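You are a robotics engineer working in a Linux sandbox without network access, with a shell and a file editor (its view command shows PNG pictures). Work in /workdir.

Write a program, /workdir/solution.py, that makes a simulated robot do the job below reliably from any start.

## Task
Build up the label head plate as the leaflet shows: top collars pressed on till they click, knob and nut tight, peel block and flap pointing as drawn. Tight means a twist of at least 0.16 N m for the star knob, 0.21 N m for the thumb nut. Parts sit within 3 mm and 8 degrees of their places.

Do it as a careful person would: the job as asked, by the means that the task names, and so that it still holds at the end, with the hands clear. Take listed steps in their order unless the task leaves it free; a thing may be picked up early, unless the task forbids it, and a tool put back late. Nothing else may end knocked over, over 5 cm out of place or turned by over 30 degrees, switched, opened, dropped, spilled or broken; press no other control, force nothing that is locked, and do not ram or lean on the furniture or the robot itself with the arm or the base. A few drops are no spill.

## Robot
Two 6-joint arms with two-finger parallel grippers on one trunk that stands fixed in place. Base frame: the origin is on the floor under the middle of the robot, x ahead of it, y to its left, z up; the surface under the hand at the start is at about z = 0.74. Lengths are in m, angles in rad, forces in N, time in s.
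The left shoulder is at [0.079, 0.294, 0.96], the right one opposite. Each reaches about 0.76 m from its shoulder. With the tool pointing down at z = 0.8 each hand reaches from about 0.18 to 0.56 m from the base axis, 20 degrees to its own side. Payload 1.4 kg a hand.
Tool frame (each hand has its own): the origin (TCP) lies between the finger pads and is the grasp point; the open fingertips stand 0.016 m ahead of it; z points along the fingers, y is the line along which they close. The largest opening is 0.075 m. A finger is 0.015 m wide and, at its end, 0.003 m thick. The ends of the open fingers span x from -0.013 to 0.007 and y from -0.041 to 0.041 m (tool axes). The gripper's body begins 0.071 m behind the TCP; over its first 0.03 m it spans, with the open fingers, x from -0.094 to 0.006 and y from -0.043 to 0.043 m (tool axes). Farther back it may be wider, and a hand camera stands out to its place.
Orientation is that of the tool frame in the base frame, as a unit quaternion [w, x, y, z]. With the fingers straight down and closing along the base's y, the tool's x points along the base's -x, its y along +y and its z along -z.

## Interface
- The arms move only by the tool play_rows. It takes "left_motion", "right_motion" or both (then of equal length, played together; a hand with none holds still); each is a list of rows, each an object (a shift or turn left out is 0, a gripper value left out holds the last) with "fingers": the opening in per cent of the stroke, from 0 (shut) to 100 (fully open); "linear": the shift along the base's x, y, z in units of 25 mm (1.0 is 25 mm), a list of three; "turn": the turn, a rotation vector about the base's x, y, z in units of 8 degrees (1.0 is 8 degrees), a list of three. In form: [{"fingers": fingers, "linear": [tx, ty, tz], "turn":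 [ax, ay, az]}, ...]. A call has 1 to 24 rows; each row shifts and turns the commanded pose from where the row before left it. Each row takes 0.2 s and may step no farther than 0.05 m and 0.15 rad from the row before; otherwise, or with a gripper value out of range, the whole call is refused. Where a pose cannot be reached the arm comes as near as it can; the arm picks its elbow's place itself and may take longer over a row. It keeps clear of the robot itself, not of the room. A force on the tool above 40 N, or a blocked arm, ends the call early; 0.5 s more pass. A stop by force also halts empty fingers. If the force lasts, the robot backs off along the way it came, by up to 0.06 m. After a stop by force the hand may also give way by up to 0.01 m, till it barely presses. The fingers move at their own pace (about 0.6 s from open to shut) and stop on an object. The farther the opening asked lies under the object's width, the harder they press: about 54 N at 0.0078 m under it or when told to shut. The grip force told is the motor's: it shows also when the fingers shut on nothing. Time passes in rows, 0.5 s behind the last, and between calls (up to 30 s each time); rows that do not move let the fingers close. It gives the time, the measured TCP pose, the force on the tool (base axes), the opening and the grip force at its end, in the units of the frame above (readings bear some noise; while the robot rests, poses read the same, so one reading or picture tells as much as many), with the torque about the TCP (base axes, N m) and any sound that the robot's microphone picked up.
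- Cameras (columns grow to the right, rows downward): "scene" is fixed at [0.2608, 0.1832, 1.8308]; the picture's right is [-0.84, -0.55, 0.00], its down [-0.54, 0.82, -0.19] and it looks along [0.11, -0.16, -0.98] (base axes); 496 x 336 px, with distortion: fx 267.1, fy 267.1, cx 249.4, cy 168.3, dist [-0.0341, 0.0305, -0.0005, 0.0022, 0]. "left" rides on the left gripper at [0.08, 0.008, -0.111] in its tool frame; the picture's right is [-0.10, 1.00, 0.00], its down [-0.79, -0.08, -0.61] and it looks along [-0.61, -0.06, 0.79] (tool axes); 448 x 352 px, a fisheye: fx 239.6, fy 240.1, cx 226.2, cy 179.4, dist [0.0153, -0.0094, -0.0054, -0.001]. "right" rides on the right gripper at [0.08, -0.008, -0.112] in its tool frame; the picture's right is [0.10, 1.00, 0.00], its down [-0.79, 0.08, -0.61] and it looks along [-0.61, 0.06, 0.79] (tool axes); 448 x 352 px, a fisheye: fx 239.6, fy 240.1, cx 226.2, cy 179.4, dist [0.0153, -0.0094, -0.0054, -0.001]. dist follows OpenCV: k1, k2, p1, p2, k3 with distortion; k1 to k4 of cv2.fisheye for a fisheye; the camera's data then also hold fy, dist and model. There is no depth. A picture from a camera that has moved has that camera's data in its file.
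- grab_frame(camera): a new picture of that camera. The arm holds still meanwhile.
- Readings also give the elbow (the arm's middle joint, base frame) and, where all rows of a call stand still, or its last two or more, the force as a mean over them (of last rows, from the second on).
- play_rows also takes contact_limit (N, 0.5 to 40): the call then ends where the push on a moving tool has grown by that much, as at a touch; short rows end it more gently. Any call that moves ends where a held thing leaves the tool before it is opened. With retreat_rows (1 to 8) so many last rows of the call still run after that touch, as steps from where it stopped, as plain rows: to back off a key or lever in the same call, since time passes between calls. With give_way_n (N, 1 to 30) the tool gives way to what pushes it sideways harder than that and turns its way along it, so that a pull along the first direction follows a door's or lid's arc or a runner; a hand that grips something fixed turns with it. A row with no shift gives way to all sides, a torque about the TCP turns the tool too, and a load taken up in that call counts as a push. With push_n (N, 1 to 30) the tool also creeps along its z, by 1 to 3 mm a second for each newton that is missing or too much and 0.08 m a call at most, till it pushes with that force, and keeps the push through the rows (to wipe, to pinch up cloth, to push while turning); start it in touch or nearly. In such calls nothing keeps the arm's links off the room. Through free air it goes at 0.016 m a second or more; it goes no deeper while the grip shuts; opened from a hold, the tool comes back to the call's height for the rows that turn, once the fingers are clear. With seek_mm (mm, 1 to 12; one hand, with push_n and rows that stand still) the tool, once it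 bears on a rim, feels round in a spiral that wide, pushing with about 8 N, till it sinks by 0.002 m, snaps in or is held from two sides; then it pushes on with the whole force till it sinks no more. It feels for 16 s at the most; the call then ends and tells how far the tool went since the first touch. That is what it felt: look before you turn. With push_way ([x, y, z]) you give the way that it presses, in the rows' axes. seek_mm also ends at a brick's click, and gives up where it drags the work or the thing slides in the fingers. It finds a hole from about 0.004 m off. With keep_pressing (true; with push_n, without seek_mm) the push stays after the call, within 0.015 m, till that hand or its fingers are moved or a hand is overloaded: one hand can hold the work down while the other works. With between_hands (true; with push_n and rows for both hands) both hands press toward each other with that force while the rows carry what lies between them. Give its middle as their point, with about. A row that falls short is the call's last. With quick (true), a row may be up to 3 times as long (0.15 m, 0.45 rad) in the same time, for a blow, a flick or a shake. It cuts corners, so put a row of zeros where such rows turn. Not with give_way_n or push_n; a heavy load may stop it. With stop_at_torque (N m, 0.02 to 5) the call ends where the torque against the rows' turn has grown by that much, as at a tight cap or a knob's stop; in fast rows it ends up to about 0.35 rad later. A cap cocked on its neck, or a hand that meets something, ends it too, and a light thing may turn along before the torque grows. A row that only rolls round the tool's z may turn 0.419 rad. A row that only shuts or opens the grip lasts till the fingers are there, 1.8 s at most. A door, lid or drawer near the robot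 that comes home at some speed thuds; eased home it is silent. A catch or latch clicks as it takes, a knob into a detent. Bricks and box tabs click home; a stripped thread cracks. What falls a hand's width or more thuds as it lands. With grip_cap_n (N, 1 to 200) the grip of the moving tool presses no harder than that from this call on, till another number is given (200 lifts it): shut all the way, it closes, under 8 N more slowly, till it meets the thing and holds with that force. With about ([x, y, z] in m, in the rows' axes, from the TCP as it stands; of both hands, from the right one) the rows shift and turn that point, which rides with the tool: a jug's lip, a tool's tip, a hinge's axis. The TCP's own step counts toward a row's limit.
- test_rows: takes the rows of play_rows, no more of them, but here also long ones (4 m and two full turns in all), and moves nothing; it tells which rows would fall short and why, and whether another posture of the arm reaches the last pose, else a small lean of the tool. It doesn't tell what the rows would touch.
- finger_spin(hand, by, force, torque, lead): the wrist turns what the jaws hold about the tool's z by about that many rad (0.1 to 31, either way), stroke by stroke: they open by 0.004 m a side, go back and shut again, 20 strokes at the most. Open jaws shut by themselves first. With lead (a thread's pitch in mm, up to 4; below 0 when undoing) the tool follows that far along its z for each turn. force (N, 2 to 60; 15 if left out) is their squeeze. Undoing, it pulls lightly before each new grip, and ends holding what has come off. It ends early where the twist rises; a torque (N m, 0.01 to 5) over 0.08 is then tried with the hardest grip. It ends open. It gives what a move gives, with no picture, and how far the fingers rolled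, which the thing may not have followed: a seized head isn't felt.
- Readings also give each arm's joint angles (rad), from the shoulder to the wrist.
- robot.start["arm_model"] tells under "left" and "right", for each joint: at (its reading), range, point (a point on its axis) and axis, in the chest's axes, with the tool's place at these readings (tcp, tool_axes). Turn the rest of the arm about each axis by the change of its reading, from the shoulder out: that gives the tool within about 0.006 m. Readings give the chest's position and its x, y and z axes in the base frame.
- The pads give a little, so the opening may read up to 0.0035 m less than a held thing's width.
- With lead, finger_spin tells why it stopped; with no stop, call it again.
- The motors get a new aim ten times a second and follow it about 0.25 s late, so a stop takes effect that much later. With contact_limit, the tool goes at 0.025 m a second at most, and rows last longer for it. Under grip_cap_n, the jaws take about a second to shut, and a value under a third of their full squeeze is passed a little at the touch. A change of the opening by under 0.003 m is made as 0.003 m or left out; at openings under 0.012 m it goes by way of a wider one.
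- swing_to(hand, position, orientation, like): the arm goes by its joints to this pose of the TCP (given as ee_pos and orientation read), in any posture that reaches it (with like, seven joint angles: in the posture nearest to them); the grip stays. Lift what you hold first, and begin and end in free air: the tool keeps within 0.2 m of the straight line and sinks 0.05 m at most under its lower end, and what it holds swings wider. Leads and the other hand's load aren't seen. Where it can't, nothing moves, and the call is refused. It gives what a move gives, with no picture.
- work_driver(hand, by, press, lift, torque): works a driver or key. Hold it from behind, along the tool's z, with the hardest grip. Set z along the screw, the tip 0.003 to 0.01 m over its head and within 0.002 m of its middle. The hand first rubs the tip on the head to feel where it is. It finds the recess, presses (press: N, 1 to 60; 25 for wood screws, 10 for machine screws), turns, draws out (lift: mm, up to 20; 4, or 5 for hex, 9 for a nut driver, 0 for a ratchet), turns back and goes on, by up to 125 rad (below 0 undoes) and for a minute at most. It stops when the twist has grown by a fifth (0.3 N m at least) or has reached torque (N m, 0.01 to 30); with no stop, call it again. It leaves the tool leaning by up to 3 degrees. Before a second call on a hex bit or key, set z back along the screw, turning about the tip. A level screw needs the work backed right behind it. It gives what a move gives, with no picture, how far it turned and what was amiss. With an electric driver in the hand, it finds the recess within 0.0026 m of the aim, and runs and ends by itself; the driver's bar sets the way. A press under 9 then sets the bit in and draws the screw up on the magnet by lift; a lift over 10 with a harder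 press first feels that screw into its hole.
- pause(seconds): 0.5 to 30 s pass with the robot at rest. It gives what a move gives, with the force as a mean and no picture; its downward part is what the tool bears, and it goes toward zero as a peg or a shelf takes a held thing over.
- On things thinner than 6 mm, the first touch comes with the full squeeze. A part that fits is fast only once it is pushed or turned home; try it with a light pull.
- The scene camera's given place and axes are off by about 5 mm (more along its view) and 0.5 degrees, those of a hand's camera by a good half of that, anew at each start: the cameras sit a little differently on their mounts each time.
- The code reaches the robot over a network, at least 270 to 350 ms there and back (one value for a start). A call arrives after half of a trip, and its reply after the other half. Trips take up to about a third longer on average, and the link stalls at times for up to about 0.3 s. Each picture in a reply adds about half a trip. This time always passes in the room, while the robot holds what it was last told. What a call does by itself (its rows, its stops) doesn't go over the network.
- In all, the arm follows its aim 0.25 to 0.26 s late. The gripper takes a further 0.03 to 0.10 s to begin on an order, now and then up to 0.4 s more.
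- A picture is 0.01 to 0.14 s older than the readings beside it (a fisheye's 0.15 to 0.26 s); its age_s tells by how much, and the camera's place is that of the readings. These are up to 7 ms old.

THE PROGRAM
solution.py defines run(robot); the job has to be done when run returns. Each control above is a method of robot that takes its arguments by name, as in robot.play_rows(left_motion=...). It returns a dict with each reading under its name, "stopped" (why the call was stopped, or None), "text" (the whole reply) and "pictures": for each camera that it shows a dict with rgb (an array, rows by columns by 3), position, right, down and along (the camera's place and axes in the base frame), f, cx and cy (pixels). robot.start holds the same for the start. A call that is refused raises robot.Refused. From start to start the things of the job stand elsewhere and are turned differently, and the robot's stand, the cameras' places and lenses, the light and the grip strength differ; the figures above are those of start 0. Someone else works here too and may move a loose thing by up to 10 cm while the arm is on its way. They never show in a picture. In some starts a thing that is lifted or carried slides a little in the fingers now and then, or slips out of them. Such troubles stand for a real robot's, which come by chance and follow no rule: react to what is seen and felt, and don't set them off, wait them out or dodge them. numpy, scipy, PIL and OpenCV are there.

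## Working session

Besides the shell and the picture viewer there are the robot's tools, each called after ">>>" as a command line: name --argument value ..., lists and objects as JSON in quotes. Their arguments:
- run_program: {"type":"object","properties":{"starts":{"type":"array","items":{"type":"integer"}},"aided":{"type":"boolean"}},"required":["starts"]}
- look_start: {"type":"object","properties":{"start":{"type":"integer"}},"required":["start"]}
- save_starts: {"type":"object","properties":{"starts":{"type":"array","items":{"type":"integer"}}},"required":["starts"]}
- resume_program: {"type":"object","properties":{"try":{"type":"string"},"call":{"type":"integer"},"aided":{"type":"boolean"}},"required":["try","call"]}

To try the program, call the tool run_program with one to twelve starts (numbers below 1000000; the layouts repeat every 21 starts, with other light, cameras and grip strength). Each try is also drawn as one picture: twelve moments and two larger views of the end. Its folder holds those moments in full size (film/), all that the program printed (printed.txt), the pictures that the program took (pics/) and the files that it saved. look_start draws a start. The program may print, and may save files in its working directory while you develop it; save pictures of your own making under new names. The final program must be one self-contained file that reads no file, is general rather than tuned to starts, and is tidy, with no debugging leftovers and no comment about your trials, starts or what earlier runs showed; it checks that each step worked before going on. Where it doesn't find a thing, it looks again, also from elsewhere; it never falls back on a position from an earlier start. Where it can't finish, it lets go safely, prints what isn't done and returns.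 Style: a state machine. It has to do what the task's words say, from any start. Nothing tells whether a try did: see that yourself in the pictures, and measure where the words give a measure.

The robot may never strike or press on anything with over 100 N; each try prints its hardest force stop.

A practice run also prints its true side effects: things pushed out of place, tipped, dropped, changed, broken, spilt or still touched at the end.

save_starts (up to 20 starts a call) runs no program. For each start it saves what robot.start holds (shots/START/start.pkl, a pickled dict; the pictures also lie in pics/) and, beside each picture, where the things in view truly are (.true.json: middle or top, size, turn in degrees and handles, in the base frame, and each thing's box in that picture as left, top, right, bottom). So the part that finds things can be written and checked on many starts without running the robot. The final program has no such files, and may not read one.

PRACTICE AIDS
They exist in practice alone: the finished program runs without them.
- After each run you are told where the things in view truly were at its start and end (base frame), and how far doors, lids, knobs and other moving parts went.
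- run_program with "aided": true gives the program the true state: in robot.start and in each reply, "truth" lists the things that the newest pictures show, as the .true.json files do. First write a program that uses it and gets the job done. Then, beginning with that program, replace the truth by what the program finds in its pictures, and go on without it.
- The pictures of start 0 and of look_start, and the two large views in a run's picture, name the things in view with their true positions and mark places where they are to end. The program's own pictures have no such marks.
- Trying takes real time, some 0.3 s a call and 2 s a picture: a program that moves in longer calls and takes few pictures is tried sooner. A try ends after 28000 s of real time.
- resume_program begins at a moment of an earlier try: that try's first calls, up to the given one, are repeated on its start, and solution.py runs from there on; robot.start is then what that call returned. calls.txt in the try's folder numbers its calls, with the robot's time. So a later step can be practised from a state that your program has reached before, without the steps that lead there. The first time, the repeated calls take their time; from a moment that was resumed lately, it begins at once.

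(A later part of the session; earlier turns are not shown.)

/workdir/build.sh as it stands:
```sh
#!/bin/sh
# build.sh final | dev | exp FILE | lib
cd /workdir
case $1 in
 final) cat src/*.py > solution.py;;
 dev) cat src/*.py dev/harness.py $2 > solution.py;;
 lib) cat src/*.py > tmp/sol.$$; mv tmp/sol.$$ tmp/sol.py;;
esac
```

```bash
cd /workdir; cat dev/lib.py tools_m.py; cat dev/e_survey.py; cat dev/t_plan.py; ls runs
```

```text
import sys; sys.path[:0]=['/workdir','/workdir/tmp']
import os; os.system('/workdir/build.sh lib')
from sol import *
import tools_m as M, pickle, glob, time
np.set_printoptions(precision=2, suppress=True, linewidth=170)
class Fake:
    def __init__(s,start): s.start=start
SH={'label head plate':PLATE,'flat collar':FLAT_COLLAR,'guide roller':GUIDE_ROLLER,'clip-on collar':CLIP_COLLAR,'drive roller':DRIVE_ROLLER,'clamp disc':CLAMP_DISC,'star knob':STAR_KNOB,'peel block':PEEL_BLOCK,'thumb nut':THUMB_NUT,'wipe-down flap':FLAP}
def tpose(t):
    sh=SH[t['name']]; y=t['yaw']*DEG; c=np.array(t['centre'],float); c[2]=PLATE_TOP if sh is PLATE else t['foot_top_z'][0]
    c-=direction(y)*{FLAP:.0193,PEEL_BLOCK:.0353}.get(sh,0)
    return Pose.level(c,y)
def setview(arm,rep):
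    pic=rep['pictures'][arm.side]; arm._take_reading(camera_pose(pic)@arm.nominal_mount.inverse()); return View(arm,pic)
def overlay(rgb,items,z=3,box=None):
    im=M.up(M.gam(rgb,0.7),z).copy()
    for px,ed,st in items:
        for p,e,s in zip(px,ed,st):
            cv2.circle(im,tuple(((p+.5)*z*16-8).astype(int)),12,(255,0,0),-1,shift=4)
            if s: cv2.circle(im,tuple(((e+.5)*z*16-8).astype(int)),10,(0,255,0),-1,shift=4)
    if box is not None: x,y,w=[int(v*z) for v in box]; im=np.pad(im,((w,w),(w,w),(0,0)))[y:y+2*w,x:x+2*w]
    return im
def fitpx(f): return f.view.project(f.pose.apply(f.points)),f.edges,f.strong
import pickle, numpy as np, cv2, json
def load(s): return pickle.load(open(f'shots/{s}/start.pkl','rb'))
def mont(ims, cols, path):
    h=max(i.shape[0] for i in ims); w=max(i.shape[1] for i in ims)
    rows=(len(ims)+cols-1)//cols
    M=np.zeros((rows*h,cols*w,3),np.uint8)
    for k,i in enumerate(ims):
        r,c=divmod(k,cols); M[r*h:r*h+i.shape[0],c*w:c*w+i.shape[1]]=i
    cv2.imwrite(path,M[:,:,::-1])
def truth(s):
    th={}
    for c in ['scene','left','right']:
        for t in json.load(open(f'shots/{s}/pics/000_{c}.true.json'))['things']:
            th[(t['name'],tuple(t['centre']))]=t
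    return list(th.values())
def ray(p,uv):
    uv=np.array(uv,float).reshape(-1,1,2)
    K=np.array([[p['f'],0,p['cx']],[0,p.get('fy',p['f']),p['cy']],[0,0,1]])
    if p.get('model')=='fisheye': n=cv2.fisheye.undistortPoints(uv,K,np.array(p['dist'],float)).reshape(-1,2)
    else: n=cv2.undistortPoints(uv,K,np.array(p.get('dist',np.zeros(5)),float)).reshape(-1,2)
    return n[:,:1]*np.array(p['right'])+n[:,1:]*np.array(p['down'])+np.array(p['along'])
def onz(p,uv,z):
    d=ray(p,uv); o=np.array(p['position']); return o+d*((z-o[2])/d[:,2:3])
def proj(p,P):
    P=np.asarray(P,float); sh=P.shape[:-1]
    d=P.reshape(-1,3)-np.array(p['position'])
    x,y,z=d@np.array(p['right']),d@np.array(p['down']),d@np.array(p['along'])
    k=p['dist']
    if p['model']=='fisheye':
        r=np.hypot(x,y)+1e-12; t=np.arctan2(r,z); t2=t*t
        s=t*(1+t2*(k[0]+t2*(k[1]+t2*(k[2]+t2*k[3]))))/r
        u,v=x*s,y*s
    else:
        a,b=x/z,y/z; r2=a*a+b*b; s=1+r2*(k[0]+r2*(k[1]+r2*k[4]))
        u=a*s+2*k[2]*a*b+k[3]*(r2+2*a*a); v=b*s+k[2]*(r2+2*b*b)+2*k[3]*a*b
    return np.stack([u*p['f']+p['cx'],v*p['fy']+p['cy']],-1).reshape(sh+(2,))
def rect(p,o,ex,ey,w,h,res):
    X,Y=np.meshgrid((np.arange(int(w/res))+.5)*res-w/2,(np.arange(int(h/res))+.5)*res-h/2)
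    uv=proj(p,np.array(o)+X[...,None]*np.array(ex)+Y[...,None]*np.array(ey)).astype(np.float32)
    return cv2.remap(p['rgb'],uv[...,0],uv[...,1],cv2.INTER_CUBIC)
def gain(im,q=99):
    return np.clip(im*(245/np.percentile(im,q)),0,255).astype(np.uint8)
import glob
def rundir(n=None):
    if isinstance(n,str): return glob.glob('runs/%03d_start%s'%(int(n.split('_')[0]),n.split('_')[1]))[0]
    if n is not None and n>999: return glob.glob(f'runs/{int(str(n)[:2]):03d}_start{str(n)[2:]}')[0]
    return sorted(glob.glob('runs/*'))[-1] if n is None else glob.glob(f'runs/{n:03d}_*')[0]
def log(n=None): return pickle.load(open(rundir(n)+'/log.pkl','rb'))
def pics(n=None): return [list(x[2]['pictures'].values())[0] for x in log(n) if x[0]=='grab_frame']
def up(im,f): return cv2.resize(im,None,fx=f,fy=f,interpolation=cv2.INTER_CUBIC)
def gam(im,g=0.6): return (255*(im/255.)**g).astype(np.uint8)
def lab(im,s):
    im=np.ascontiguousarray(im); cv2.putText(im,str(s),(3,15),0,0.55,(255,255,0),1); return im
def main(r):
    B=Belief(); arms={s:Arm(r,s,B) for s in('left','right')}
    def park(a):
        sg=1 if a.side=='left' else -1
        a.travel(Pose.tool(a.chain.base*[1,1,0]+direction(sg*65*DEG)*0.28+UP*0.95,sg*65*DEG),0.93,gap=STROKE)
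    park(arms['left'])
    for side in('right','left'):
        a=arms[side]; sg=1 if side=='left' else -1
        for az,rad,z,tilt in [(10,.32,.95,-3),(0,.45,.97,15),(-24,.45,.97,15),(-48,.45,.97,15),(-50,.33,.95,-3),(-20,.32,.95,-3)]:
            g=Pose.tool(a.chain.base*[1,1,0]+direction(sg*az*DEG)*rad+UP*z,sg*az*DEG,tilt*DEG)
            if not a.reaches(g): print('unreach',side,az,rad); continue
            rep=a.travel(g,0.9,gap=STROKE); v=a.look()
            if rep['stopped'] or np.linalg.norm(a.pose.p-g.p)>0.012: print(side,az,rad,rep['stopped'],(a.pose.p-g.p)*1000)
        park(a)
exec(open('dev/lib.py').read())
def world(s):
    st=M.load(s); b=Bench(Fake(st)); T=[(SH[t['name']],tpose(t)) for t in M.truth(s) if t['name'] in SH]
    for a in b.arms: a.calibrated=True
    for sh,p in T:
        th=b.plate if sh is PLATE else [x for x in b.parts if x.shape is sh and not x.found][0]
        th.put(p,np.zeros(6))
    P=b.map.points; bare=(P[:,0]>.13)&(P[:,0]<max(.68,b.plate.pose.apply(PLATE.corners)[:,0].max()+.03))
    g=[p.pose for p in b.loose(GUIDE_ROLLER)]; trays=[Pose.level(np.mean([p.p for p in g],0),g[0].yaw)]
    k=b.loose(PEEL_BLOCK)[0].pose; trays.append(k@Pose.level([.0353+.028,0,0]))
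    for t in trays: bare&=np.abs(t.local(P)[:,:2]).max(1)>.116
    b.map.bare=bare.reshape(TableMap.CELLS); return b
def draw(im,pose,col):
    px=lambda P:np.int32(np.c_[(.7-P[:,1])*400,(.85-P[:,0])*400])
    cv2.polylines(im,[px(pose.apply(PLATE.prisms[0].top))],True,col,1)
    for p in px(pose.apply(at_height(np.array(POSTS)*MM,0))): cv2.circle(im,tuple(p),2,col,-1)
if __name__=='__main__':
  ims=[]
  for s in map(int,sys.argv[2:]):
    b=world(s); im=np.repeat(np.uint8(b.map.bare[::-1,::-1][:,30:310]*60)[...,None],3,2); im=cv2.resize(im,None,fx=2,fy=2); draw(im,b.plate.pose,(255,0,0)); t0=time.time(); o=''
    st=lambda: np.array([[*b.plate.pose.p[:2],b.plate.pose.yaw]])
    o+='%.1f'%toil(b,LEAFLET,st())[0]
    for k in range(4):
        pl=best_pull(b,LEAFLET)
        if not pl: break
        a,h,sh=pl; x=st()
        for _ in range(20): x=pulled(x,h[:2],sh[None,:2]/20)
        b.plate.put(Pose.level([*x[0,:2],PLATE_TOP],x[0,2]),np.zeros(6)); draw(im,b.plate.pose,(0,255,0) if k==0 else (255,255,0)); o+=' %s %.2f-> %.1f'%(a.side[0],np.linalg.norm(sh),toil(b,LEAFLET,x)[0])
    t1=time.time(); o+=' |'
    for step in LEAFLET:
        c=[(*best_grasp(b,p,p.pose,step),p) for p in b.loose(step.shape)]; cost,g,p=min(c,key=lambda x:x[0])
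        if g: o+=' %s%d'%(g.arm.side[0],round(g.tilt/DEG))
        else:
            G=grasps(b,p,p.pose)
            if not G: o+=' NOGRASP:'+step.shape.name[:5]
            else:
                g=G[0][1]; p.put(g.tool.inverse()@p.pose,np.zeros(6),g.arm); rp=resting_pose(b,g.arm,p,step); o+=' relay'+('' if rp else 'FAIL')+':'+step.shape.name[:5]
        p.put(step.on_plate(step.seat),np.zeros(6),b.plate)
    print(s,o,'%.0f+%.0f s'%(t1-t0,time.time()-t1)); sys.stdout.flush(); ims.append(M.lab(im,s))
  M.mont(ims,3,'tmp/%s.png'%sys.argv[1])
002_start1
003_start3
004_start3
005_start3
006_start3
007_start2
008_start2
008_start6
009_start2
010_start2
011_start0
012_start0
013_start0
014_start0
015_start0
016_start0
017_start12
018_start12
019_start12
020_start12
021_start12
022_start33
022_start54
023_start105
023_start106
023_start107
023_start108
023_start109
023_start110
023_start111
023_start112
023_start113
023_start114
023_start115
023_start116
024_start3
```

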